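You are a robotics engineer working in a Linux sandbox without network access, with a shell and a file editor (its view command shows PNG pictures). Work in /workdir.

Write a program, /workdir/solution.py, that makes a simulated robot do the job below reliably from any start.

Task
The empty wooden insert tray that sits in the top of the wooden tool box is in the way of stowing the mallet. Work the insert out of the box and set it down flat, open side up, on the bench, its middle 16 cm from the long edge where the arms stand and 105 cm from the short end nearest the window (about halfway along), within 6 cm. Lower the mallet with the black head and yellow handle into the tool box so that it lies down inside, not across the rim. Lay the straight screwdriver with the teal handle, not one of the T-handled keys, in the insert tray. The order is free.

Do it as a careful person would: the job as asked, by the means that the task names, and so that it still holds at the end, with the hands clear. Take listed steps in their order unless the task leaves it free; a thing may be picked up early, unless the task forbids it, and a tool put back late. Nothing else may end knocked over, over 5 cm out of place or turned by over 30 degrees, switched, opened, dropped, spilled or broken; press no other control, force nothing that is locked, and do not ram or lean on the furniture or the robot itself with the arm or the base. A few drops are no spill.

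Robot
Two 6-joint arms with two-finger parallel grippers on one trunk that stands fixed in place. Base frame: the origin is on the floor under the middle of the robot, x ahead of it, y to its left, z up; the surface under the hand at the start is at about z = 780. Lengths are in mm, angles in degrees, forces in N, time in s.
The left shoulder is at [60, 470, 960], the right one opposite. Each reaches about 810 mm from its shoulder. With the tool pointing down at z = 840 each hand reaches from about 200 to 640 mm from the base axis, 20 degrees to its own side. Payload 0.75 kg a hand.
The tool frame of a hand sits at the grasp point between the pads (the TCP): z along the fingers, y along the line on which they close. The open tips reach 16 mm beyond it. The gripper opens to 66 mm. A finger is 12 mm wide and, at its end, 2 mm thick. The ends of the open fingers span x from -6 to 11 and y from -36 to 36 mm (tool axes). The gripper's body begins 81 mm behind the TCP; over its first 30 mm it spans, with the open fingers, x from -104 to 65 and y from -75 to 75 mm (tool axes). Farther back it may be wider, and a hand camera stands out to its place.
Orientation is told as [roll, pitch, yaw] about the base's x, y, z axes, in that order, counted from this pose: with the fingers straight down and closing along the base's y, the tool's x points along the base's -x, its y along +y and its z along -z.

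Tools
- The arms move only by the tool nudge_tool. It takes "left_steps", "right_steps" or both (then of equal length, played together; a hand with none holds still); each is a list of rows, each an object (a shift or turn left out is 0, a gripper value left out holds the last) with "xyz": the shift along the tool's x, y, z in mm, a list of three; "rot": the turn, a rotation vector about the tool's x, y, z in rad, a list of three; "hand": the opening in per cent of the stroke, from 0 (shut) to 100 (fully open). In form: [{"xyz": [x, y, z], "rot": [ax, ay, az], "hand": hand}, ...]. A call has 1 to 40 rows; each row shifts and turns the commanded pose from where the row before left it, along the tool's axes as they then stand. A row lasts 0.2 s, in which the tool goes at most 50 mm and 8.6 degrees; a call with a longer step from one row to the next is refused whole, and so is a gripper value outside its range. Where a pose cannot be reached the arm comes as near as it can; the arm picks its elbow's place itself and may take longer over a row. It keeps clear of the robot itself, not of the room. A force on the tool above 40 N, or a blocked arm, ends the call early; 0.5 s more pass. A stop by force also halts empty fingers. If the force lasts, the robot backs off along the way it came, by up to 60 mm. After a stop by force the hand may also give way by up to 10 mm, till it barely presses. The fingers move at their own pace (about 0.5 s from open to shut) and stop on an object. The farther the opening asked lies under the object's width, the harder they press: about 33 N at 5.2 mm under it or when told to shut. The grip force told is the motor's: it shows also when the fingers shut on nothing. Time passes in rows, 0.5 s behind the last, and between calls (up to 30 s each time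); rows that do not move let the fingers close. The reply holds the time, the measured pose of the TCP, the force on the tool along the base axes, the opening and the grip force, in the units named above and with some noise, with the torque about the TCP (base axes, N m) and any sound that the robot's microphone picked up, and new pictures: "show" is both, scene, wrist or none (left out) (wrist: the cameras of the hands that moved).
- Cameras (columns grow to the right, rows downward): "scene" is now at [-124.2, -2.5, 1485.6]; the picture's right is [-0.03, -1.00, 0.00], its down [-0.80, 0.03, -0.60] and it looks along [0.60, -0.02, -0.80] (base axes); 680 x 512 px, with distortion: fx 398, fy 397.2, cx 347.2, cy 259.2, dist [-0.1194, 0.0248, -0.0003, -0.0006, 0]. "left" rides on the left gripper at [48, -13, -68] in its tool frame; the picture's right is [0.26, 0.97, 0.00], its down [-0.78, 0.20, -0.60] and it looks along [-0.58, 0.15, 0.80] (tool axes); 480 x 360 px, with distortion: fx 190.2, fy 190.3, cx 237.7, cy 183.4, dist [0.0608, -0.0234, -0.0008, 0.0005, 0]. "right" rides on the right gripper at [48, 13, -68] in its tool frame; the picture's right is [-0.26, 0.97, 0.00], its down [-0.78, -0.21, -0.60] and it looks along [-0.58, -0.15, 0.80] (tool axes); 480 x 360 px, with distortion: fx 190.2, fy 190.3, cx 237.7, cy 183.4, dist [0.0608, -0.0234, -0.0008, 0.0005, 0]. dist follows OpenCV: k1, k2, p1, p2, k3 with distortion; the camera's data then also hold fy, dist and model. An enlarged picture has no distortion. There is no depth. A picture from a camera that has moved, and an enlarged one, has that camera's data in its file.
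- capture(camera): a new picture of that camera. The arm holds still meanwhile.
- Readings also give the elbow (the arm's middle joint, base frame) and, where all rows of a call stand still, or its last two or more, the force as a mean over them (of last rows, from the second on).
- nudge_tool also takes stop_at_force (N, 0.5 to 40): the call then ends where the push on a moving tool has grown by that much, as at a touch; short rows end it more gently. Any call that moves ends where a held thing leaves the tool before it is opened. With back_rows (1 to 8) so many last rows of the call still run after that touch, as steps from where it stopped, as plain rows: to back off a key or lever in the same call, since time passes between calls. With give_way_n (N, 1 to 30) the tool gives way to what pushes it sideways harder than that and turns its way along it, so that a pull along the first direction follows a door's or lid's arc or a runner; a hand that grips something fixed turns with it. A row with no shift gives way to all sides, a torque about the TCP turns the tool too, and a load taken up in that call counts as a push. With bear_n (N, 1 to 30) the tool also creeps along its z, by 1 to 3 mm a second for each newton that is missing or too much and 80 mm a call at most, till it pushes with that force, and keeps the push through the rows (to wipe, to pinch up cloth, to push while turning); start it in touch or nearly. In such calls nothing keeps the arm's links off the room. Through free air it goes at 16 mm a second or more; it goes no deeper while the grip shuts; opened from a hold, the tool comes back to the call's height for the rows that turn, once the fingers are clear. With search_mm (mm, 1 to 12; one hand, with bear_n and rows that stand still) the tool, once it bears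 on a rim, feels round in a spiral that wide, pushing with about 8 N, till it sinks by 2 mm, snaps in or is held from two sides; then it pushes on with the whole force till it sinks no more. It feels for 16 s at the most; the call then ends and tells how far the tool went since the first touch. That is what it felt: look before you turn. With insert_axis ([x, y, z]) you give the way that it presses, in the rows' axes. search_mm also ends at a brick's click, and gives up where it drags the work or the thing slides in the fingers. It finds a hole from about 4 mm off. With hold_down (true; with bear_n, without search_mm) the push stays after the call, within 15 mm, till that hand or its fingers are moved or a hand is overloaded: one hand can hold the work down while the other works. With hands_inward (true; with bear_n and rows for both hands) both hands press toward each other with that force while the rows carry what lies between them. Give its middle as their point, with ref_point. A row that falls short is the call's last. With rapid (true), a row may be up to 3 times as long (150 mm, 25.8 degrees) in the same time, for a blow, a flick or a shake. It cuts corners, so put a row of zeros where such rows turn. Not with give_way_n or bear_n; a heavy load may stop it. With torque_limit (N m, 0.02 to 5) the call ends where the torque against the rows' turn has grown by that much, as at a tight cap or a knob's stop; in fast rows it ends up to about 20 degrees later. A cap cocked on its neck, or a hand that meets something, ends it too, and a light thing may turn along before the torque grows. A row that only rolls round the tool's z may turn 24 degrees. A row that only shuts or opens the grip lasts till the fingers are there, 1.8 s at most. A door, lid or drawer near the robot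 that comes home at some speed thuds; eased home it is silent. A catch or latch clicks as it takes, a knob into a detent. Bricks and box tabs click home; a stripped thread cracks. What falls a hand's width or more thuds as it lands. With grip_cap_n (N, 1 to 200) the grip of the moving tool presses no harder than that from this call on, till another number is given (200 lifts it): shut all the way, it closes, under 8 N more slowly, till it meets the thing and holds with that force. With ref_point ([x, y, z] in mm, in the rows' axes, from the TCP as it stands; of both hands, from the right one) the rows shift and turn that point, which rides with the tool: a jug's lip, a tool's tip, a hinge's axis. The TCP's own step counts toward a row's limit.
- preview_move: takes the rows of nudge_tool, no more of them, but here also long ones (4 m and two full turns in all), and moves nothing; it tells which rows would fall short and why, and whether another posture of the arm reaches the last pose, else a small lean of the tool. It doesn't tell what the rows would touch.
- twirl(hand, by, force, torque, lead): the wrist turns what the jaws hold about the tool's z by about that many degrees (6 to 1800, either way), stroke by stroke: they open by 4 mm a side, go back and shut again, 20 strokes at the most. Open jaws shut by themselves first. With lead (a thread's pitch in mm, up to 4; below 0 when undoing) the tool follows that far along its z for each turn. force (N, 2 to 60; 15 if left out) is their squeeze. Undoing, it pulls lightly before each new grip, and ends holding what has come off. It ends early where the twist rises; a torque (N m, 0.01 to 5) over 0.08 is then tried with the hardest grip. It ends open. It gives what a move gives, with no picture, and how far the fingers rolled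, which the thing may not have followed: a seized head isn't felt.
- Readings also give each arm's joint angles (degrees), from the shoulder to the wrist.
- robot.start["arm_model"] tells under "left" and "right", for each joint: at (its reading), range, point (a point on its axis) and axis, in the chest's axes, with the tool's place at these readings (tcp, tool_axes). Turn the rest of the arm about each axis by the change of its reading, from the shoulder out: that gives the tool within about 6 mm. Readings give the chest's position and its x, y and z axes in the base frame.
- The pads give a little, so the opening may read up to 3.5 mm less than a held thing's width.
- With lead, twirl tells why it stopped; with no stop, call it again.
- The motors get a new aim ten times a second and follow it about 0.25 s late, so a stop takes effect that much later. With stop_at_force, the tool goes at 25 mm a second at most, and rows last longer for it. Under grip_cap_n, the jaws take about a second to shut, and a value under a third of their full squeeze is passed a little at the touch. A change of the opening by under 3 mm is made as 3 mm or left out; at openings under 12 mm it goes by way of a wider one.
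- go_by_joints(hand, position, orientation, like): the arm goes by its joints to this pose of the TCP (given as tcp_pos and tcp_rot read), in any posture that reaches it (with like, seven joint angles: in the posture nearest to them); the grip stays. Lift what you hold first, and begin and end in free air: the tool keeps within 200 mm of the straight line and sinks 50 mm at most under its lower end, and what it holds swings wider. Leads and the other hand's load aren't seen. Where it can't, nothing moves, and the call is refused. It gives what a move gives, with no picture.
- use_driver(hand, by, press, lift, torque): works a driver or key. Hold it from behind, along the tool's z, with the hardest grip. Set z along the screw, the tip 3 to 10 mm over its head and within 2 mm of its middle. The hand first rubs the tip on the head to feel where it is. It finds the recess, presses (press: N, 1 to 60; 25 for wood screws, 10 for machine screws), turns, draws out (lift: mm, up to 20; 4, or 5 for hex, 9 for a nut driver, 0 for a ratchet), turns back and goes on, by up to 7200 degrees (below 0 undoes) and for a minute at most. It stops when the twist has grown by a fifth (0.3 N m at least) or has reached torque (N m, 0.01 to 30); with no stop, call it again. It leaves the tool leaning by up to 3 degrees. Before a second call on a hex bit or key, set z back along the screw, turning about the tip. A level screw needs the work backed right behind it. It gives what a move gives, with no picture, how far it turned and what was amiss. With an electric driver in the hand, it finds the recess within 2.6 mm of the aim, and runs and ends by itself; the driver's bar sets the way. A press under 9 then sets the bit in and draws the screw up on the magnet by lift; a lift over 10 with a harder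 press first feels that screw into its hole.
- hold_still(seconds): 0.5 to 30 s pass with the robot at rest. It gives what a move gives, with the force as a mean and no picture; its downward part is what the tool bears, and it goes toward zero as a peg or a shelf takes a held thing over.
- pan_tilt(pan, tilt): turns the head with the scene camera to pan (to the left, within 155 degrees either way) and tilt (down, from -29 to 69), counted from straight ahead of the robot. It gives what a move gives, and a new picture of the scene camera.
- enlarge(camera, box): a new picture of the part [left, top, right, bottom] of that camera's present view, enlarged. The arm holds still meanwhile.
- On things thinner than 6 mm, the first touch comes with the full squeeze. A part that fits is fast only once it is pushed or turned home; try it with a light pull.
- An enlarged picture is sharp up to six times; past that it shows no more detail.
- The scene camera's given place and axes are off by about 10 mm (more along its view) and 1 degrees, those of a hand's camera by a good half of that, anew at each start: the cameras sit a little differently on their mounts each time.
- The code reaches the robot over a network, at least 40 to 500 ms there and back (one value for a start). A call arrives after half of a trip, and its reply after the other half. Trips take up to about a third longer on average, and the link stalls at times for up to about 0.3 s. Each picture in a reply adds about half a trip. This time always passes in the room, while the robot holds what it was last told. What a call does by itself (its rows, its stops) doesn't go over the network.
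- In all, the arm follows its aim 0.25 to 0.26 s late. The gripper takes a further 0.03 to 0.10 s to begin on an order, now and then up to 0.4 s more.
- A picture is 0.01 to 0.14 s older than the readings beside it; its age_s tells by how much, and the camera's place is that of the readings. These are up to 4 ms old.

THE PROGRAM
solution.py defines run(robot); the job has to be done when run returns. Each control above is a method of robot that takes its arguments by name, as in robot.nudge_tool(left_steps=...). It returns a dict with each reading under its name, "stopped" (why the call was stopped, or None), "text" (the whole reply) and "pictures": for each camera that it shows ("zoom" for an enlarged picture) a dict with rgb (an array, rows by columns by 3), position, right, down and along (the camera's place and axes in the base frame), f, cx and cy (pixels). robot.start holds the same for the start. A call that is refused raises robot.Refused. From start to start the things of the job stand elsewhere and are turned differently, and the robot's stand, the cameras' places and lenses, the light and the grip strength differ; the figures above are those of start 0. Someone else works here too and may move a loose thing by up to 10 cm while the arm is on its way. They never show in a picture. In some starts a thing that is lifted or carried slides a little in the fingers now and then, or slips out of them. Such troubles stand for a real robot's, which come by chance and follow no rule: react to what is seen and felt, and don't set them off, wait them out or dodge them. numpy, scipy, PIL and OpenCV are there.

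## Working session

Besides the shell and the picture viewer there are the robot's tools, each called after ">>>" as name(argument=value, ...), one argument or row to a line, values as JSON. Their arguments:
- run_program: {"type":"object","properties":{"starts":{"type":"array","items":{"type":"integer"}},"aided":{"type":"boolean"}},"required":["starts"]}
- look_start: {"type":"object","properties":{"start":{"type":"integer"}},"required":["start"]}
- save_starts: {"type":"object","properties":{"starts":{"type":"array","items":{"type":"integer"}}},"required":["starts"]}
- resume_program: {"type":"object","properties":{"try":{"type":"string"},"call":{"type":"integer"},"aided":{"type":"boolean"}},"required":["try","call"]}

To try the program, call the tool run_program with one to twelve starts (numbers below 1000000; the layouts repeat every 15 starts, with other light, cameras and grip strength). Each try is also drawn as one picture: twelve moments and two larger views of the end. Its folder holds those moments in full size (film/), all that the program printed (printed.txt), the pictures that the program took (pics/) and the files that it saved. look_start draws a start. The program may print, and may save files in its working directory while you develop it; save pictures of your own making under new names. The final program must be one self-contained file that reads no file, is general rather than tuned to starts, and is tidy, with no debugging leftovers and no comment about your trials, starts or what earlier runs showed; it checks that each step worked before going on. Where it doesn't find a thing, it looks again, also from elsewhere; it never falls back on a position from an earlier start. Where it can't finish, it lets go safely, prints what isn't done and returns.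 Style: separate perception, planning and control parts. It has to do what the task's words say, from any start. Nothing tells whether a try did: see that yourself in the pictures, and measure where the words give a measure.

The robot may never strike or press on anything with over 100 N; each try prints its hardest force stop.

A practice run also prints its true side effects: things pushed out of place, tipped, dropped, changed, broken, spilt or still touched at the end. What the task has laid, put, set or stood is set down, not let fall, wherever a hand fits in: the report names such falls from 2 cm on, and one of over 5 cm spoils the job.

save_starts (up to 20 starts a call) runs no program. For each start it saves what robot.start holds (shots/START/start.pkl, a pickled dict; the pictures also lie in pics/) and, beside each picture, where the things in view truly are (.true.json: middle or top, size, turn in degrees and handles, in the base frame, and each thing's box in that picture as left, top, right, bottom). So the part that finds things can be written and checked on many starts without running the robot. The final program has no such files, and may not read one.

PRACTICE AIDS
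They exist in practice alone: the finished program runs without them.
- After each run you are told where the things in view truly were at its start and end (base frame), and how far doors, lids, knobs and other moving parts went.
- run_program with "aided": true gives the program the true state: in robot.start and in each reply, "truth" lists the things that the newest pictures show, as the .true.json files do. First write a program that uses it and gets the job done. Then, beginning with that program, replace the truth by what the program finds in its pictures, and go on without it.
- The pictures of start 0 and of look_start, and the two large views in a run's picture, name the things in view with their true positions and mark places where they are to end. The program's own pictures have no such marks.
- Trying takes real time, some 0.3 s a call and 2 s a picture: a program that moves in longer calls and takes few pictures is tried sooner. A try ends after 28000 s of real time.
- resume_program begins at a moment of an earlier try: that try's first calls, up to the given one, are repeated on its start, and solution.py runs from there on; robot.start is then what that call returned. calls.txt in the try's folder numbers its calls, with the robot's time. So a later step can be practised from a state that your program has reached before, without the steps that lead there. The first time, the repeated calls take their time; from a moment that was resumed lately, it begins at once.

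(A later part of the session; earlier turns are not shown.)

>>> run_program(
  starts=[5010,5011,5012,5013,5014,5015,5016,5017],
)

```text
start 5010: the program ran to its end; ended at 320 s after 186 calls; force stops 0; side effects: none; picture: runs/061_start5010/film.png
truly, at the start (base frame, mm): tool tray middle [340.0, 69.0, 942.0], turned -90.0 degrees; stone workbench top [800.0, 340.0, 780.0], turned -90.0 degrees; rubber mallet middle [480.0, -365.0, 809.0], turned 20.0 degrees; wooden tool box middle [347.0, -20.0, 869.0], turned -90.0 degrees; teal screwdriver middle [492.0, 334.0, 789.0], turned 89.0 degrees; tool tray top [340.0, 69.0, 934.0], turned -90.0 degrees; adjustable spanner middle [259.0, -85.0, 798.0], turned -89.0 degrees; long T-handle hex key middle [324.0, 50.0, 795.0], turned -96.0 degrees; long red screwdriver middle [435.0, -78.0, 800.0], turned -91.0 degrees; 13 mm spanner middle [394.0, 34.0, 794.0], turned -78.0 degrees
truly, at the end (base frame, mm): tool tray middle [353.0, 333.0, 794.0], turned -89.0 degrees; stone workbench top [800.0, 340.0, 780.0], turned -90.0 degrees; rubber mallet middle [350.0, -13.0, 828.0], turned -95.0 degrees; wooden tool box middle [347.0, -20.0, 869.0], turned -90.0 degrees; teal screwdriver middle [352.0, 334.0, 794.0], turned 137.0 degrees; tool tray top [353.0, 333.0, 786.0], turned -89.0 degrees; clutch rotor middle [425.0, 725.0, 840.0], turned to -0.0 degrees (shut 0.0, open 360.0); primer bulb middle [395.0, 788.0, 873.0], slid to -0.0 (shut 0.0, open 6.0); stripped engine middle [451.0, 747.0, 844.0], turned -90.0 degrees; spark plug middle [508.0, -558.0, 791.0], turned -78.0 degrees; choke lever middle [437.0, 821.0, 893.0], turned to 0.0 degrees (shut 0.0, open 60.0);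 spark plug middle [547.0, -568.0, 790.0], turned -107.0 degrees; short T-spanner middle [544.0, 560.0, 786.0], turned 18.0 degrees; steel parts tray middle [540.0, -590.0, 791.0], turned -86.0 degrees
truly, parts that move: clutch rotor turns from 0 (shut) to 360 (open) degrees: -0 at the start, -0 to -0 on the way, -0 at the end; primer bulb slides from 0 (shut) to 6 (open) mm: -0 at the start, -0 to -0 on the way, -0 at the end; choke lever turns from 0 (shut) to 60 (open) degrees: 0 at the start, 0 to 0 on the way, 0 at the end; clutch drum turns from 0 (shut) to 360 (open) degrees: 0 at the start, 0 to 0 on the way, 0 at the end
Trying again: the screwdriver has slipped out.
Done.

start 5011: the program ran to its end; ended at 303 s after 161 calls; force stops 1, the hardest at 40 N; side effects: none; picture: runs/061_start5011/film.png
truly, at the start (base frame, mm): tool tray middle [390.0, 69.0, 942.0], turned -90.0 degrees; stone workbench top [850.0, 340.0, 780.0], turned -90.0 degrees; rubber mallet middle [711.0, -275.0, 809.0], turned -140.0 degrees; wooden tool box middle [397.0, -20.0, 869.0], turned -90.0 degrees; teal screwdriver middle [588.0, 289.0, 789.0], turned 91.0 degrees; tool tray top [390.0, 69.0, 934.0], turned -90.0 degrees; adjustable spanner middle [309.0, -85.0, 798.0], turned -89.0 degrees; 13 mm spanner middle [444.0, 34.0, 794.0], turned -78.0 degrees; long red screwdriver middle [485.0, -78.0, 800.0], turned -91.0 degrees
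truly, at the end (base frame, mm): tool tray middle [389.0, 325.0, 794.0], turned -90.0 degrees; stone workbench top [850.0, 340.0, 780.0], turned -90.0 degrees; rubber mallet middle [390.0, -18.0, 826.0], turned -88.0 degrees; wooden tool box middle [397.0, -20.0, 869.0], turned -90.0 degrees; teal screwdriver middle [403.0, 335.0, 794.0], turned 31.0 degrees; tool tray top [389.0, 325.0, 786.0], turned -90.0 degrees; clutch rotor middle [475.0, 725.0, 840.0], turned to -0.0 degrees (shut 0.0, open 360.0); primer bulb middle [445.0, 788.0, 873.0], slid to -0.0 (shut 0.0, open 6.0); stripped engine middle [501.0, 747.0, 844.0], turned -90.0 degrees; choke lever middle [487.0, 821.0, 893.0], turned to 0.0 degrees (shut 0.0, open 60.0); spark plug middle [558.0, -558.0, 791.0], turned -78.0 degrees
truly, parts that move: clutch rotor turns from 0 (shut) to 360 (open) degrees: -0 at the start, -0 to -0 on the way, -0 at the end; primer bulb slides from 0 (shut) to 6 (open) mm: -0 at the start, -0 to -0 on the way, -0 at the end; choke lever turns from 0 (shut) to 60 (open) degrees: 0 at the start, 0 to 0 on the way, 0 at the end; clutch drum turns from 0 (shut) to 360 (open) degrees: 0 at the start, 0 to 0 on the way, 0 at the end
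Trying again: the screwdriver has slipped out.
Done.

start 5012: the program ran to its end; ended at 325 s after 140 calls; force stops 0; side effects: none; picture: runs/061_start5012/film.png
truly, at the start (base frame, mm): tool tray middle [390.0, 119.0, 942.0], turned -90.0 degrees; stone workbench top [850.0, 390.0, 780.0], turned -90.0 degrees; rubber mallet middle [598.0, -301.0, 809.0], turned -2.0 degrees; wooden tool box middle [397.0, 30.0, 869.0], turned -90.0 degrees; teal screwdriver middle [646.0, 316.0, 789.0], turned 168.0 degrees; tool tray top [390.0, 119.0, 934.0], turned -90.0 degrees; adjustable spanner middle [309.0, -35.0, 798.0], turned -89.0 degrees; 13 mm spanner middle [444.0, 84.0, 794.0], turned -78.0 degrees; long red screwdriver middle [485.0, -28.0, 800.0], turned -91.0 degrees; spark plug middle [558.0, -508.0, 791.0], turned -78.0 degrees
truly, at the end (base frame, mm): tool tray middle [399.0, 384.0, 794.0], turned -90.0 degrees; stone workbench top [850.0, 390.0, 780.0], turned -90.0 degrees; rubber mallet middle [396.0, 32.0, 826.0], turned -90.0 degrees; wooden tool box middle [397.0, 30.0, 869.0], turned -90.0 degrees; teal screwdriver middle [404.0, 385.0, 795.0], turned -135.0 degrees; tool tray top [399.0, 384.0, 786.0], turned -90.0 degrees; clutch rotor middle [475.0, 775.0, 840.0], turned to -0.0 degrees (shut 0.0, open 360.0); primer bulb middle [445.0, 838.0, 873.0], slid to -0.0 (shut 0.0, open 6.0); spark plug middle [558.0, -508.0, 791.0], turned -78.0 degrees
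truly, parts that move: clutch rotor turns from 0 (shut) to 360 (open) degrees: -0 at the start, -0 to -0 on the way, -0 at the end; primer bulb slides from 0 (shut) to 6 (open) mm: -0 at the start, -0 to -0 on the way, -0 at the end; clutch drum turns from 0 (shut) to 360 (open) degrees: 0 at the start, 0 to 0 on the way, 0 at the end; clutch rotor turns from 0 (shut) to 360 (open) degrees: -0 at the start, -0 to -0 on the way, -0 at the end; clutch rotor turns from 0 (shut) to 360 (open) degrees: 0 at the start, 0 to 0 on the way, 0 at the end; choke lever turns from 0 (shut) to 60 (open) degrees: 0 at the start, 0 to 0 on the way, 0 at the end
Done.

start 5013: the program ran to its end; ended at 262 s after 140 calls; force stops 0; side effects: none; picture: runs/061_start5013/film.png
truly, at the start (base frame, mm): tool tray middle [340.0, 69.0, 942.0], turned -90.0 degrees; stone workbench top [800.0, 340.0, 780.0], turned -90.0 degrees; rubber mallet middle [561.0, -301.0, 809.0], turned -177.0 degrees; wooden tool box middle [347.0, -20.0, 869.0], turned -90.0 degrees; teal screwdriver middle [621.0, 245.0, 789.0], turned -6.0 degrees; tool tray top [340.0, 69.0, 934.0], turned -90.0 degrees; adjustable spanner middle [259.0, -85.0, 798.0], turned -89.0 degrees; 13 mm spanner middle [394.0, 34.0, 794.0], turned -78.0 degrees; long red screwdriver middle [435.0, -78.0, 800.0], turned -91.0 degrees
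truly, at the end (base frame, mm): tool tray middle [348.0, 328.0, 794.0], turned -90.0 degrees; stone workbench top [800.0, 340.0, 780.0], turned -90.0 degrees; rubber mallet middle [354.0, -28.0, 826.0], turned -86.0 degrees; wooden tool box middle [347.0, -20.0, 869.0], turned -90.0 degrees; teal screwdriver middle [351.0, 327.0, 795.0], turned 30.0 degrees; tool tray top [348.0, 328.0, 786.0], turned -90.0 degrees; clutch rotor middle [425.0, 725.0, 840.0], turned to -0.0 degrees (shut 0.0, open 360.0); primer bulb middle [395.0, 787.0, 873.0], slid to -0.0 (shut 0.0, open 6.0); stripped engine middle [451.0, 747.0, 844.0], turned -90.0 degrees; choke lever middle [437.0, 821.0, 893.0], turned to 0.0 degrees (shut 0.0, open 60.0); spark plug middle [508.0, -559.0, 791.0], turned -78.0 degrees; spark plug middle [547.0, -568.0, 790.0], turned -107.0 degrees; short T-spanner middle [544.0, 560.0, 786.0], turned 18.0 degrees; steel parts tray middle [540.0, -590.0, 791.0], turned -86.0 degrees
truly, parts that move: clutch rotor turns from 0 (shut) to 360 (open) degrees: -0 at the start, -0 to -0 on the way, -0 at the end; primer bulb slides from 0 (shut) to 6 (open) mm: -0 at the start, -0 to -0 on the way, -0 at the end; choke lever turns from 0 (shut) to 60 (open) degrees: 0 at the start, 0 to 0 on the way, 0 at the end; clutch drum turns from 0 (shut) to 360 (open) degrees: 0 at the start, 0 to 0 on the way, 0 at the end; clutch rotor turns from 0 (shut) to 360 (open) degrees: -0 at the start, -0 to -0 on the way, -0 at the end; clutch rotor turns from 0 (shut) to 360 (open) degrees: 0 at the start, 0 to 0 on the way, 0 at the end
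Done.

start 5014: the program ran to its end; ended at 277 s after 150 calls; force stops 0; side effects: none; picture: runs/061_start5014/film.png
truly, at the start (base frame, mm): tool tray middle [440.0, 119.0, 942.0], turned -90.0 degrees; stone workbench top [900.0, 390.0, 780.0], turned -90.0 degrees; rubber mallet middle [675.0, -311.0, 809.0], turned 168.0 degrees; wooden tool box middle [447.0, 30.0, 869.0], turned -90.0 degrees; teal screwdriver middle [652.0, 361.0, 789.0], turned 90.0 degrees; tool tray top [440.0, 119.0, 934.0], turned -90.0 degrees; adjustable spanner middle [359.0, -35.0, 798.0], turned -89.0 degrees; long T-handle hex key middle [424.0, 100.0, 795.0], turned -96.0 degrees; 13 mm spanner middle [494.0, 84.0, 794.0], turned -78.0 degrees; long red screwdriver middle [535.0, -28.0, 800.0], turned -91.0 degrees
truly, at the end (base frame, mm): tool tray middle [448.0, 384.0, 794.0], turned -91.0 degrees; stone workbench top [900.0, 390.0, 780.0], turned -90.0 degrees; rubber mallet middle [441.0, 30.0, 826.0], turned -88.0 degrees; wooden tool box middle [447.0, 30.0, 869.0], turned -90.0 degrees; teal screwdriver middle [447.0, 384.0, 795.0], turned 45.0 degrees; tool tray top [448.0, 384.0, 786.0], turned -91.0 degrees
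truly, parts that move: clutch drum turns from 0 (shut) to 360 (open) degrees: 0 at the start, 0 to 0 on the way, 0 at the end; clutch rotor turns from 0 (shut) to 360 (open) degrees: -0 at the start, -0 to -0 on the way, -0 at the end; primer bulb slides from 0 (shut) to 6 (open) mm: -0 at the start, -0 to -0 on the way, -0 at the end; clutch rotor turns from 0 (shut) to 360 (open) degrees: 0 at the start, 0 to 0 on the way, 0 at the end; clutch rotor turns from 0 (shut) to 360 (open) degrees: -0 at the start, -0 to -0 on the way, -0 at the end
Done.

start 5015: the program ran to its end; ended at 253 s after 140 calls; force stops 0; side effects: none; picture: runs/061_start5015/film.png
truly, at the start (base frame, mm): tool tray middle [333.0, 65.0, 942.0], turned -90.0 degrees; stone workbench top [800.0, 340.0, 780.0], turned -90.0 degrees; rubber mallet middle [575.0, -387.0, 809.0], turned -12.0 degrees; wooden tool box middle [340.0, -24.0, 869.0], turned -90.0 degrees; teal screwdriver middle [529.0, 300.0, 789.0], turned -115.0 degrees; tool tray top [333.0, 65.0, 934.0], turned -90.0 degrees; adjustable spanner middle [252.0, -89.0, 798.0], turned -89.0 degrees; long T-handle hex key middle [317.0, 46.0, 795.0], turned -96.0 degrees; 13 mm spanner middle [387.0, 30.0, 794.0], turned -78.0 degrees; long red screwdriver middle [428.0, -82.0, 800.0], turned -91.0 degrees
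truly, at the end (base frame, mm): tool tray middle [340.0, 330.0, 794.0], turned -89.0 degrees; stone workbench top [800.0, 340.0, 780.0], turned -90.0 degrees; rubber mallet middle [339.0, -23.0, 826.0], turned -89.0 degrees; wooden tool box middle [340.0, -24.0, 869.0], turned -90.0 degrees; teal screwdriver middle [337.0, 327.0, 795.0], turned -167.0 degrees; tool tray top [340.0, 330.0, 786.0], turned -89.0 degrees; clutch rotor middle [425.0, 725.0, 840.0], turned to -0.0 degrees (shut 0.0, open 360.0); primer bulb middle [395.0, 787.0, 873.0], slid to -0.0 (shut 0.0, open 6.0); stripped engine middle [451.0, 747.0, 844.0], turned -90.0 degrees; choke lever middle [437.0, 821.0, 893.0], turned to 0.0 degrees (shut 0.0, open 60.0); spark plug middle [508.0, -559.0, 791.0], turned -78.0 degrees; short T-spanner middle [544.0, 560.0, 786.0], turned 18.0 degrees; spark plug middle [547.0, -568.0, 790.0], turned -107.0 degrees; steel parts tray middle [540.0, -590.0, 791.0], turned -86.0 degrees
truly, parts that move: clutch rotor turns from 0 (shut) to 360 (open) degrees: -0 at the start, -0 to -0 on the way, -0 at the end; primer bulb slides from 0 (shut) to 6 (open) mm: -0 at the start, -0 to -0 on the way, -0 at the end; choke lever turns from 0 (shut) to 60 (open) degrees: 0 at the start, 0 to 0 on the way, 0 at the end; clutch drum turns from 0 (shut) to 360 (open) degrees: 0 at the start, 0 to 0 on the way, 0 at the end
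Trying again: the fingers missed the screwdriver.
Done.

start 5016: the program ran to its end; ended at 304 s after 145 calls; force stops 0; side effects: none; picture: runs/061_start5016/film.png
truly, at the start (base frame, mm): tool tray middle [390.0, 69.0, 942.0], turned -90.0 degrees; stone workbench top [850.0, 340.0, 780.0], turned -90.0 degrees; rubber mallet middle [516.0, -342.0, 809.0], turned 15.0 degrees; wooden tool box middle [397.0, -20.0, 869.0], turned -90.0 degrees; teal screwdriver middle [618.0, 233.0, 789.0], turned -147.0 degrees; tool tray top [390.0, 69.0, 934.0], turned -90.0 degrees; adjustable spanner middle [309.0, -85.0, 798.0], turned -89.0 degrees; 13 mm spanner middle [444.0, 34.0, 794.0], turned -78.0 degrees; long red screwdriver middle [485.0, -78.0, 800.0], turned -91.0 degrees
truly, at the end (base frame, mm): tool tray middle [393.0, 329.0, 794.0], turned -90.0 degrees; stone workbench top [850.0, 340.0, 780.0], turned -90.0 degrees; rubber mallet middle [395.0, -9.0, 826.0], turned -91.0 degrees; wooden tool box middle [397.0, -20.0, 869.0], turned -90.0 degrees; teal screwdriver middle [391.0, 327.0, 795.0], turned 148.0 degrees; tool tray top [393.0, 329.0, 786.0], turned -90.0 degrees; primer bulb middle [445.0, 788.0, 873.0], slid to -0.0 (shut 0.0, open 6.0); clutch rotor middle [475.0, 725.0, 840.0], turned to -0.0 degrees (shut 0.0, open 360.0); stripped engine middle [501.0, 747.0, 844.0], turned -90.0 degrees; choke lever middle [487.0, 821.0, 893.0], turned to 0.0 degrees (shut 0.0, open 60.0); spark plug middle [558.0, -558.0, 791.0], turned -78.0 degrees
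truly, parts that move: primer bulb slides from 0 (shut) to 6 (open) mm: -0 at the start, -0 to -0 on the way, -0 at the end; clutch rotor turns from 0 (shut) to 360 (open) degrees: -0 at the start, -0 to -0 on the way, -0 at the end; choke lever turns from 0 (shut) to 60 (open) degrees: 0 at the start, 0 to 0 on the way, 0 at the end; clutch drum turns from 0 (shut) to 360 (open) degrees: 0 at the start, 0 to 0 on the way, 0 at the end; clutch rotor turns from 0 (shut) to 360 (open) degrees: -0 at the start, -0 to -0 on the way, -0 at the end; clutch rotor turns from 0 (shut) to 360 (open) degrees: 0 at the start, 0 to 0 on the way, 0 at the end
Done.

start 5017: the program ran to its end; ended at 253 s after 132 calls; force stops 0; side effects: none; picture: runs/061_start5017/film.png
truly, at the start (base frame, mm): tool tray middle [440.0, 69.0, 942.0], turned -90.0 degrees; stone workbench top [900.0, 340.0, 780.0], turned -90.0 degrees; rubber mallet middle [570.0, -310.0, 809.0], turned -177.0 degrees; wooden tool box middle [447.0, -20.0, 869.0], turned -90.0 degrees; teal screwdriver middle [636.0, 349.0, 789.0], turned 68.0 degrees; tool tray top [440.0, 69.0, 934.0], turned -90.0 degrees; adjustable spanner middle [359.0, -85.0, 798.0], turned -89.0 degrees; 13 mm spanner middle [494.0, 34.0, 794.0], turned -78.0 degrees; long red screwdriver middle [535.0, -78.0, 800.0], turned -91.0 degrees
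truly, at the end (base frame, mm): tool tray middle [448.0, 330.0, 794.0], turned -1.0 degrees; stone workbench top [900.0, 340.0, 780.0], turned -90.0 degrees; rubber mallet middle [452.0, -26.0, 826.0], turned -88.0 degrees; wooden tool box middle [447.0, -20.0, 869.0], turned -90.0 degrees; teal screwdriver middle [449.0, 325.0, 795.0], turned 105.0 degrees; tool tray top [448.0, 330.0, 786.0], turned -1.0 degrees; primer bulb middle [495.0, 788.0, 873.0], slid to -0.0 (shut 0.0, open 6.0); clutch rotor middle [525.0, 725.0, 840.0], turned to -0.0 degrees (shut 0.0, open 360.0)
truly, parts that move: primer bulb slides from 0 (shut) to 6 (open) mm: -0 at the start, -0 to -0 on the way, -0 at the end; clutch rotor turns from 0 (shut) to 360 (open) degrees: -0 at the start, -0 to -0 on the way, -0 at the end; clutch drum turns from 0 (shut) to 360 (open) degrees: 0 at the start, 0 to 0 on the way, 0 at the end
Trying again: the screwdriver does not show where it was.
Done.
```

```bash
cd /workdir && grep -n -i "stop" runs/061_start5011/calls.txt | head -20; cat runs/061_start5011/printed.txt | head; sed -n 1,5p runs/061_start5011/calls.txt | cut -c1-300
```

```text
Trying again: the screwdriver has slipped out.
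Done.
1 3.0 s nudge_tool
2 4.2 s nudge_tool
3 5.1 s nudge_tool
4 6.4 s nudge_tool
5 7.3 s nudge_tool
```

View /workdir/runs/061_start5011/film.png

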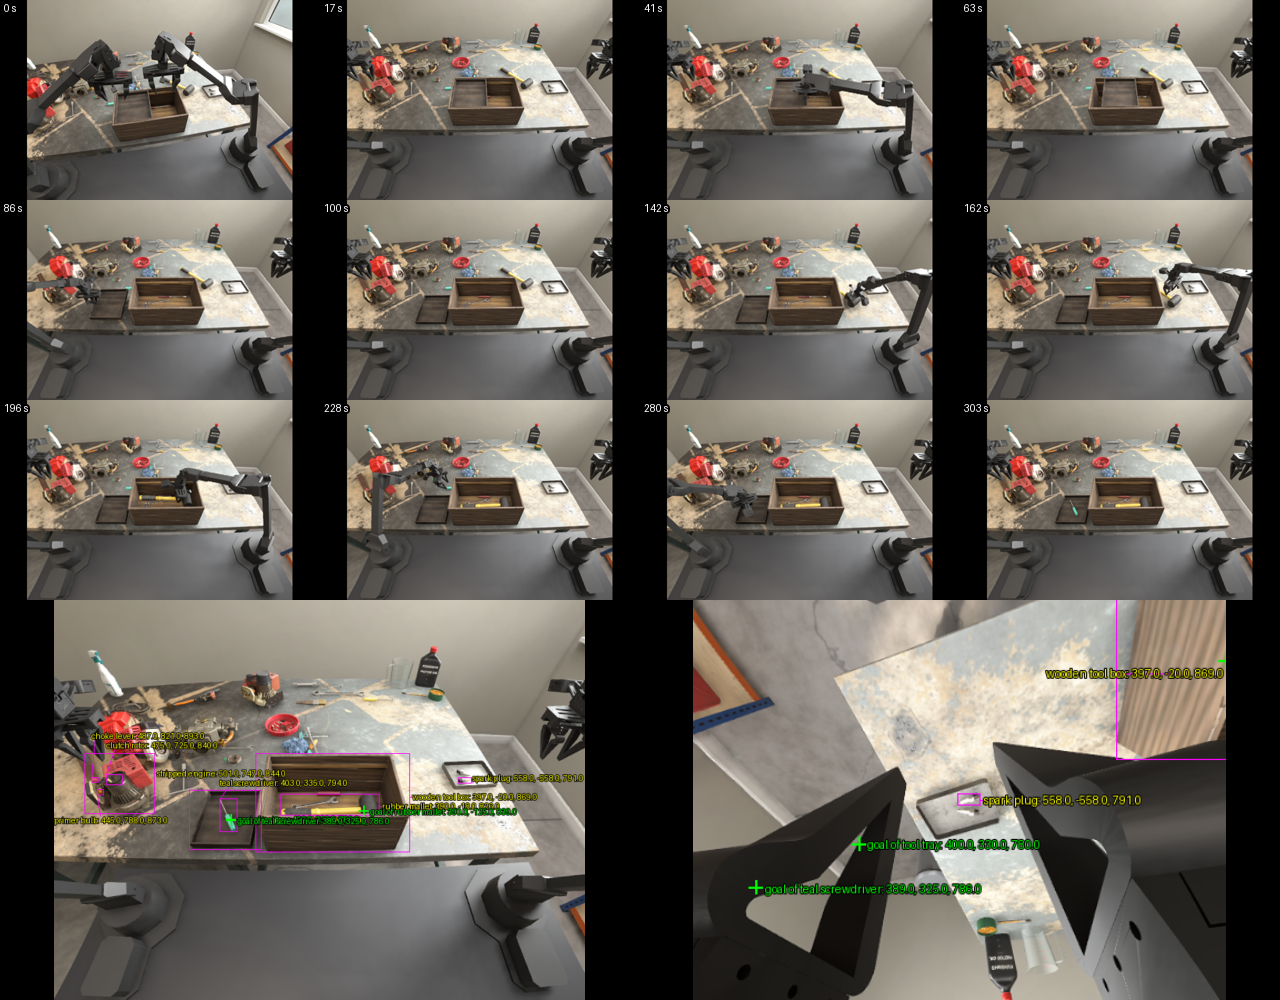

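>>> run_program(
  starts=[5018,5019,5020,5021,5022,5023,5024],
)

```text
start 5018: the program ran to its end; ended at 361 s after 178 calls; force stops 0; side effects: none; picture: runs/062_start5018/film.png
truly, at the start (base frame, mm): tool tray middle [390.0, 119.0, 942.0], turned -90.0 degrees; stone workbench top [850.0, 390.0, 780.0], turned -90.0 degrees; rubber mallet middle [706.0, -123.0, 809.0], turned -173.0 degrees; wooden tool box middle [397.0, 30.0, 869.0], turned -90.0 degrees; teal screwdriver middle [575.0, 345.0, 789.0], turned -95.0 degrees; tool tray top [390.0, 119.0, 934.0], turned -90.0 degrees; 13 mm spanner middle [444.0, 84.0, 794.0], turned -78.0 degrees
truly, at the end (base frame, mm): tool tray middle [398.0, 382.0, 794.0], turned -90.0 degrees; stone workbench top [850.0, 390.0, 780.0], turned -90.0 degrees; rubber mallet middle [395.0, 29.0, 826.0], turned -91.0 degrees; wooden tool box middle [397.0, 30.0, 869.0], turned -90.0 degrees; teal screwdriver middle [400.0, 379.0, 795.0], turned -135.0 degrees; tool tray top [398.0, 382.0, 786.0], turned -90.0 degrees; spark plug middle [558.0, -508.0, 791.0], turned -78.0 degrees; clutch rotor middle [475.0, 775.0, 840.0], turned to -0.0 degrees (shut 0.0, open 360.0); primer bulb middle [445.0, 838.0, 873.0], slid to -0.0 (shut 0.0, open 6.0)
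truly, parts that move: clutch rotor turns from 0 (shut) to 360 (open) degrees: -0 at the start, -0 to -0 on the way, -0 at the end; primer bulb slides from 0 (shut) to 6 (open) mm: -0 at the start, -0 to -0 on the way, -0 at the end; clutch drum turns from 0 (shut) to 360 (open) degrees: 0 at the start, 0 to 0 on the way, 0 at the end; clutch rotor turns from 0 (shut) to 360 (open) degrees: -0 at the start, -0 to -0 on the way, -0 at the end; clutch rotor turns from 0 (shut) to 360 (open) degrees: 0 at the start, 0 to 0 on the way, 0 at the end
Trying again: the fingers missed the tray.
Done.

start 5019: the program ran to its end; ended at 226 s after 131 calls; force stops 0; side effects: none; picture: runs/062_start5019/film.png
truly, at the start (base frame, mm): tool tray middle [390.0, 69.0, 942.0], turned -90.0 degrees; stone workbench top [850.0, 340.0, 780.0], turned -90.0 degrees; rubber mallet middle [618.0, -320.0, 809.0], turned -170.0 degrees; wooden tool box middle [397.0, -20.0, 869.0], turned -90.0 degrees; teal screwdriver middle [681.0, 241.0, 789.0], turned -148.0 degrees; tool tray top [390.0, 69.0, 934.0], turned -90.0 degrees; adjustable spanner middle [309.0, -85.0, 798.0], turned -89.0 degrees; long T-handle hex key middle [374.0, 50.0, 795.0], turned -96.0 degrees; 13 mm spanner middle [444.0, 34.0, 794.0], turned -78.0 degrees; long red screwdriver middle [485.0, -78.0, 800.0], turned -91.0 degrees
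truly, at the end (base frame, mm): tool tray middle [396.0, 330.0, 794.0], turned -90.0 degrees; stone workbench top [850.0, 340.0, 780.0], turned -90.0 degrees; rubber mallet middle [393.0, -19.0, 826.0], turned -89.0 degrees; wooden tool box middle [397.0, -20.0, 869.0], turned -90.0 degrees; teal screwdriver middle [394.0, 334.0, 795.0], turned -147.0 degrees; tool tray top [396.0, 330.0, 786.0], turned -90.0 degrees; clutch rotor middle [475.0, 725.0, 840.0], turned to -0.0 degrees (shut 0.0, open 360.0); primer bulb middle [445.0, 788.0, 873.0], slid to -0.0 (shut 0.0, open 6.0); stripped engine middle [501.0, 747.0, 844.0], turned -90.0 degrees; spark plug middle [558.0, -558.0, 791.0], turned -78.0 degrees; choke lever middle [487.0, 821.0, 893.0], turned to 0.0 degrees (shut 0.0, open 60.0)
truly, parts that move: clutch rotor turns from 0 (shut) to 360 (open) degrees: -0 at the start, -0 to -0 on the way, -0 at the end; primer bulb slides from 0 (shut) to 6 (open) mm: -0 at the start, -0 to -0 on the way, -0 at the end; choke lever turns from 0 (shut) to 60 (open) degrees: 0 at the start, 0 to 0 on the way, 0 at the end; clutch drum turns from 0 (shut) to 360 (open) degrees: 0 at the start, 0 to 0 on the way, 0 at the end; clutch rotor turns from 0 (shut) to 360 (open) degrees: -0 at the start, -0 to -0 on the way, -0 at the end; clutch rotor turns from 0 (shut) to 360 (open) degrees: 0 at the start, 0 to 0 on the way, 0 at the end
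Done.

start 5020: the program ran to its end; ended at 294 s after 149 calls; force stops 0; side effects: none; picture: runs/062_start5020/film.png
truly, at the start (base frame, mm): tool tray middle [390.0, 69.0, 942.0], turned -90.0 degrees; stone workbench top [850.0, 340.0, 780.0], turned -90.0 degrees; rubber mallet middle [582.0, -331.0, 809.0], turned 162.0 degrees; wooden tool box middle [397.0, -20.0, 869.0], turned -90.0 degrees; teal screwdriver middle [680.0, 226.0, 789.0], turned -175.0 degrees; tool tray top [390.0, 69.0, 934.0], turned -90.0 degrees; adjustable spanner middle [309.0, -85.0, 798.0], turned -89.0 degrees; 13 mm spanner middle [444.0, 34.0, 794.0], turned -78.0 degrees; long red screwdriver middle [485.0, -78.0, 800.0], turned -91.0 degrees
truly, at the end (base frame, mm): tool tray middle [396.0, 333.0, 794.0], turned -90.0 degrees; stone workbench top [850.0, 340.0, 780.0], turned -90.0 degrees; rubber mallet middle [389.0, -20.0, 826.0], turned -86.0 degrees; wooden tool box middle [397.0, -20.0, 869.0], turned -90.0 degrees; teal screwdriver middle [393.0, 328.0, 795.0], turned -136.0 degrees; tool tray top [396.0, 333.0, 786.0], turned -90.0 degrees; primer bulb middle [445.0, 788.0, 873.0], slid to -0.0 (shut 0.0, open 6.0); clutch rotor middle [475.0, 725.0, 840.0], turned to -0.0 degrees (shut 0.0, open 360.0); stripped engine middle [501.0, 747.0, 844.0], turned -90.0 degrees; choke lever middle [487.0, 821.0, 893.0], turned to 0.0 degrees (shut 0.0, open 60.0); spark plug middle [558.0, -558.0, 791.0], turned -78.0 degrees
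truly, parts that move: primer bulb slides from 0 (shut) to 6 (open) mm: -0 at the start, -0 to -0 on the way, -0 at the end; clutch rotor turns from 0 (shut) to 360 (open) degrees: -0 at the start, -0 to -0 on the way, -0 at the end; choke lever turns from 0 (shut) to 60 (open) degrees: 0 at the start, 0 to 0 on the way, 0 at the end; clutch drum turns from 0 (shut) to 360 (open) degrees: 0 at the start, 0 to 0 on the way, 0 at the end; clutch rotor turns from 0 (shut) to 360 (open) degrees: -0 at the start, -0 to -0 on the way, -0 at the end; clutch rotor turns from 0 (shut) to 360 (open) degrees: 0 at the start, 0 to 0 on the way, 0 at the end
Done.

start 5021: the program ran to its end; ended at 323 s after 168 calls; force stops 0; side effects: none; picture: runs/062_start5021/film.png
truly, at the start (base frame, mm): tool tray middle [440.0, 119.0, 942.0], turned -90.0 degrees; stone workbench top [900.0, 390.0, 780.0], turned -90.0 degrees; rubber mallet middle [607.0, -351.0, 809.0], turned -176.0 degrees; wooden tool box middle [447.0, 30.0, 869.0], turned -90.0 degrees; teal screwdriver middle [657.0, 307.0, 789.0], turned 105.0 degrees; tool tray top [440.0, 119.0, 934.0], turned -90.0 degrees; long T-handle hex key middle [424.0, 100.0, 795.0], turned -96.0 degrees; 13 mm spanner middle [494.0, 84.0, 794.0], turned -78.0 degrees
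truly, at the end (base frame, mm): tool tray middle [450.0, 386.0, 794.0], turned -90.0 degrees; stone workbench top [900.0, 390.0, 780.0], turned -90.0 degrees; rubber mallet middle [427.0, 24.0, 829.0], turned -89.0 degrees; wooden tool box middle [447.0, 30.0, 869.0], turned -90.0 degrees; teal screwdriver middle [448.0, 384.0, 795.0], turned 45.0 degrees; tool tray top [450.0, 386.0, 786.0], turned -90.0 degrees
truly, parts that move: clutch drum turns from 0 (shut) to 360 (open) degrees: 0 at the start, 0 to 0 on the way, 0 at the end; clutch rotor turns from 0 (shut) to 360 (open) degrees: 0 at the start, 0 to 0 on the way, -0 at the end; clutch rotor turns from 0 (shut) to 360 (open) degrees: -0 at the start, -0 to -0 on the way, -0 at the end; primer bulb slides from 0 (shut) to 6 (open) mm: -0 at the start, -0 to -0 on the way, -0 at the end; clutch rotor turns from 0 (shut) to 360 (open) degrees: 0 at the start, 0 to 0 on the way, 0 at the end; choke lever turns from 0 (shut) to 60 (open) degrees: 0 at the start, 0 to 0 on the way, 0 at the end
Done.

start 5022: the program ran to its end; ended at 335 s after 170 calls; force stops 1, the hardest at 40 N; side effects: none; picture: runs/062_start5022/film.png
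truly, at the start (base frame, mm): tool tray middle [328.0, 42.0, 942.0], turned -92.0 degrees; stone workbench top [800.0, 290.0, 780.0], turned -90.0 degrees; rubber mallet middle [680.0, -351.0, 809.0], turned 178.0 degrees; wooden tool box middle [332.0, -47.0, 869.0], turned -92.0 degrees; teal screwdriver middle [586.0, 202.0, 789.0], turned -127.0 degrees; tool tray top [328.0, 42.0, 934.0], turned -92.0 degrees; adjustable spanner middle [242.0, -109.0, 798.0], turned -91.0 degrees; 13 mm spanner middle [381.0, 5.0, 794.0], turned -80.0 degrees; long red screwdriver middle [417.0, -108.0, 800.0], turned -93.0 degrees
truly, at the end (base frame, mm): tool tray middle [348.0, 280.0, 794.0], turned -91.0 degrees; stone workbench top [800.0, 290.0, 780.0], turned -90.0 degrees; rubber mallet middle [327.0, -33.0, 826.0], turned -92.0 degrees; wooden tool box middle [332.0, -47.0, 869.0], turned -92.0 degrees; teal screwdriver middle [352.0, 281.0, 795.0], turned 163.0 degrees; tool tray top [348.0, 280.0, 786.0], turned -91.0 degrees; primer bulb middle [395.0, 738.0, 873.0], slid to -0.0 (shut 0.0, open 6.0); clutch rotor middle [425.0, 675.0, 840.0], turned to -0.0 degrees (shut 0.0, open 360.0); stripped engine middle [451.0, 697.0, 844.0], turned -90.0 degrees; choke lever middle [437.0, 771.0, 893.0], turned to 0.0 degrees (shut 0.0, open 60.0); spark plug middle [508.0, -608.0, 791.0], turned -78.0 degrees; short T-spanner middle [544.0, 510.0, 786.0], turned 18.0 degrees; spark plug middle [547.0, -618.0, 790.0], turned -107.0 degrees; steel parts tray middle [540.0, -640.0, 791.0], turned -86.0 degrees
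truly, parts that move: primer bulb slides from 0 (shut) to 6 (open) mm: -0 at the start, -0 to -0 on the way, -0 at the end; clutch rotor turns from 0 (shut) to 360 (open) degrees: -0 at the start, -0 to -0 on the way, -0 at the end; choke lever turns from 0 (shut) to 60 (open) degrees: 0 at the start, 0 to 0 on the way, 0 at the end; clutch drum turns from 0 (shut) to 360 (open) degrees: 0 at the start, 0 to 0 on the way, 0 at the end; clutch rotor turns from 0 (shut) to 360 (open) degrees: -0 at the start, -0 to -0 on the way, -0 at the end; clutch rotor turns from 0 (shut) to 360 (open) degrees: 0 at the start, 0 to 0 on the way, 0 at the end
Trying again: the tray has slipped out.
Trying again: the mallet has moved.
Done.

start 5023: the program ran to its end; ended at 505 s after 231 calls; force stops 0; side effects: none; picture: runs/062_start5023/film.png
truly, at the start (base frame, mm): tool tray middle [340.0, 69.0, 942.0], turned -90.0 degrees; stone workbench top [800.0, 340.0, 780.0], turned -90.0 degrees; rubber mallet middle [594.0, -360.0, 809.0], turned -14.0 degrees; wooden tool box middle [347.0, -20.0, 869.0], turned -90.0 degrees; teal screwdriver middle [535.0, 345.0, 789.0], turned -128.0 degrees; tool tray top [340.0, 69.0, 934.0], turned -90.0 degrees; adjustable spanner middle [259.0, -85.0, 798.0], turned -89.0 degrees; long T-handle hex key middle [324.0, 50.0, 795.0], turned -96.0 degrees; 13 mm spanner middle [394.0, 34.0, 794.0], turned -78.0 degrees; long red screwdriver middle [435.0, -78.0, 800.0], turned -91.0 degrees
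truly, at the end (base frame, mm): tool tray middle [347.0, 316.0, 794.0], turned -89.0 degrees; stone workbench top [800.0, 340.0, 780.0], turned -90.0 degrees; rubber mallet middle [347.0, -20.0, 826.0], turned -93.0 degrees; wooden tool box middle [347.0, -20.0, 869.0], turned -90.0 degrees; teal screwdriver middle [346.0, 313.0, 795.0], turned -135.0 degrees; tool tray top [347.0, 316.0, 786.0], turned -89.0 degrees; clutch rotor middle [425.0, 725.0, 840.0], turned to -0.0 degrees (shut 0.0, open 360.0); primer bulb middle [395.0, 788.0, 873.0], slid to -0.0 (shut 0.0, open 6.0); stripped engine middle [451.0, 747.0, 844.0], turned -90.0 degrees; spark plug middle [508.0, -558.0, 791.0], turned -78.0 degrees; choke lever middle [437.0, 821.0, 893.0], turned to 0.0 degrees (shut 0.0, open 60.0); spark plug middle [547.0, -568.0, 790.0], turned -107.0 degrees; steel parts tray middle [540.0, -590.0, 791.0], turned -86.0 degrees; short T-spanner middle [544.0, 560.0, 786.0], turned 18.0 degrees
truly, parts that move: clutch rotor turns from 0 (shut) to 360 (open) degrees: -0 at the start, -0 to -0 on the way, -0 at the end; primer bulb slides from 0 (shut) to 6 (open) mm: -0 at the start, -0 to -0 on the way, -0 at the end; choke lever turns from 0 (shut) to 60 (open) degrees: 0 at the start, 0 to 0 on the way, 0 at the end; clutch drum turns from 0 (shut) to 360 (open) degrees: 0 at the start, 0 to 0 on the way, 0 at the end
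Trying again: the tray has slipped out.
Trying again: the mallet has slipped out.
Done.

start 5024: the program ran to its end; ended at 302 s after 137 calls; force stops 0; side effects: none; picture: runs/062_start5024/film.png
truly, at the start (base frame, mm): tool tray middle [340.0, 69.0, 942.0], turned -90.0 degrees; stone workbench top [800.0, 340.0, 780.0], turned -90.0 degrees; rubber mallet middle [552.0, -317.0, 809.0], turned -3.0 degrees; wooden tool box middle [347.0, -20.0, 869.0], turned -90.0 degrees; teal screwdriver middle [557.0, 267.0, 789.0], turned -156.0 degrees; tool tray top [340.0, 69.0, 934.0], turned -90.0 degrees; adjustable spanner middle [259.0, -85.0, 798.0], turned -89.0 degrees; long red screwdriver middle [435.0, -78.0, 800.0], turned -91.0 degrees; 13 mm spanner middle [394.0, 34.0, 794.0], turned -78.0 degrees
truly, at the end (base frame, mm): tool tray middle [330.0, 327.0, 794.0], turned -89.0 degrees; stone workbench top [800.0, 340.0, 780.0], turned -90.0 degrees; rubber mallet middle [347.0, -22.0, 826.0], turned -91.0 degrees; wooden tool box middle [347.0, -20.0, 869.0], turned -90.0 degrees; teal screwdriver middle [328.0, 330.0, 795.0], turned -149.0 degrees; tool tray top [330.0, 327.0, 786.0], turned -89.0 degrees; clutch rotor middle [425.0, 725.0, 840.0], turned to -0.0 degrees (shut 0.0, open 360.0); primer bulb middle [395.0, 788.0, 873.0], slid to -0.0 (shut 0.0, open 6.0); stripped engine middle [451.0, 747.0, 844.0], turned -90.0 degrees; choke lever middle [437.0, 821.0, 893.0], turned to 0.0 degrees (shut 0.0, open 60.0); spark plug middle [508.0, -558.0, 791.0], turned -78.0 degrees; short T-spanner middle [544.0, 560.0, 786.0], turned 18.0 degrees; spark plug middle [547.0, -568.0, 790.0], turned -107.0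 degrees; steel parts tray middle [540.0, -590.0, 791.0], turned -86.0 degrees
truly, parts that move: clutch rotor turns from 0 (shut) to 360 (open) degrees: -0 at the start, -0 to -0 on the way, -0 at the end; primer bulb slides from 0 (shut) to 6 (open) mm: -0 at the start, -0 to -0 on the way, -0 at the end; choke lever turns from 0 (shut) to 60 (open) degrees: 0 at the start, 0 to 0 on the way, 0 at the end; clutch drum turns from 0 (shut) to 360 (open) degrees: 0 at the start, 0 to 0 on the way, 0 at the end
Done.
```

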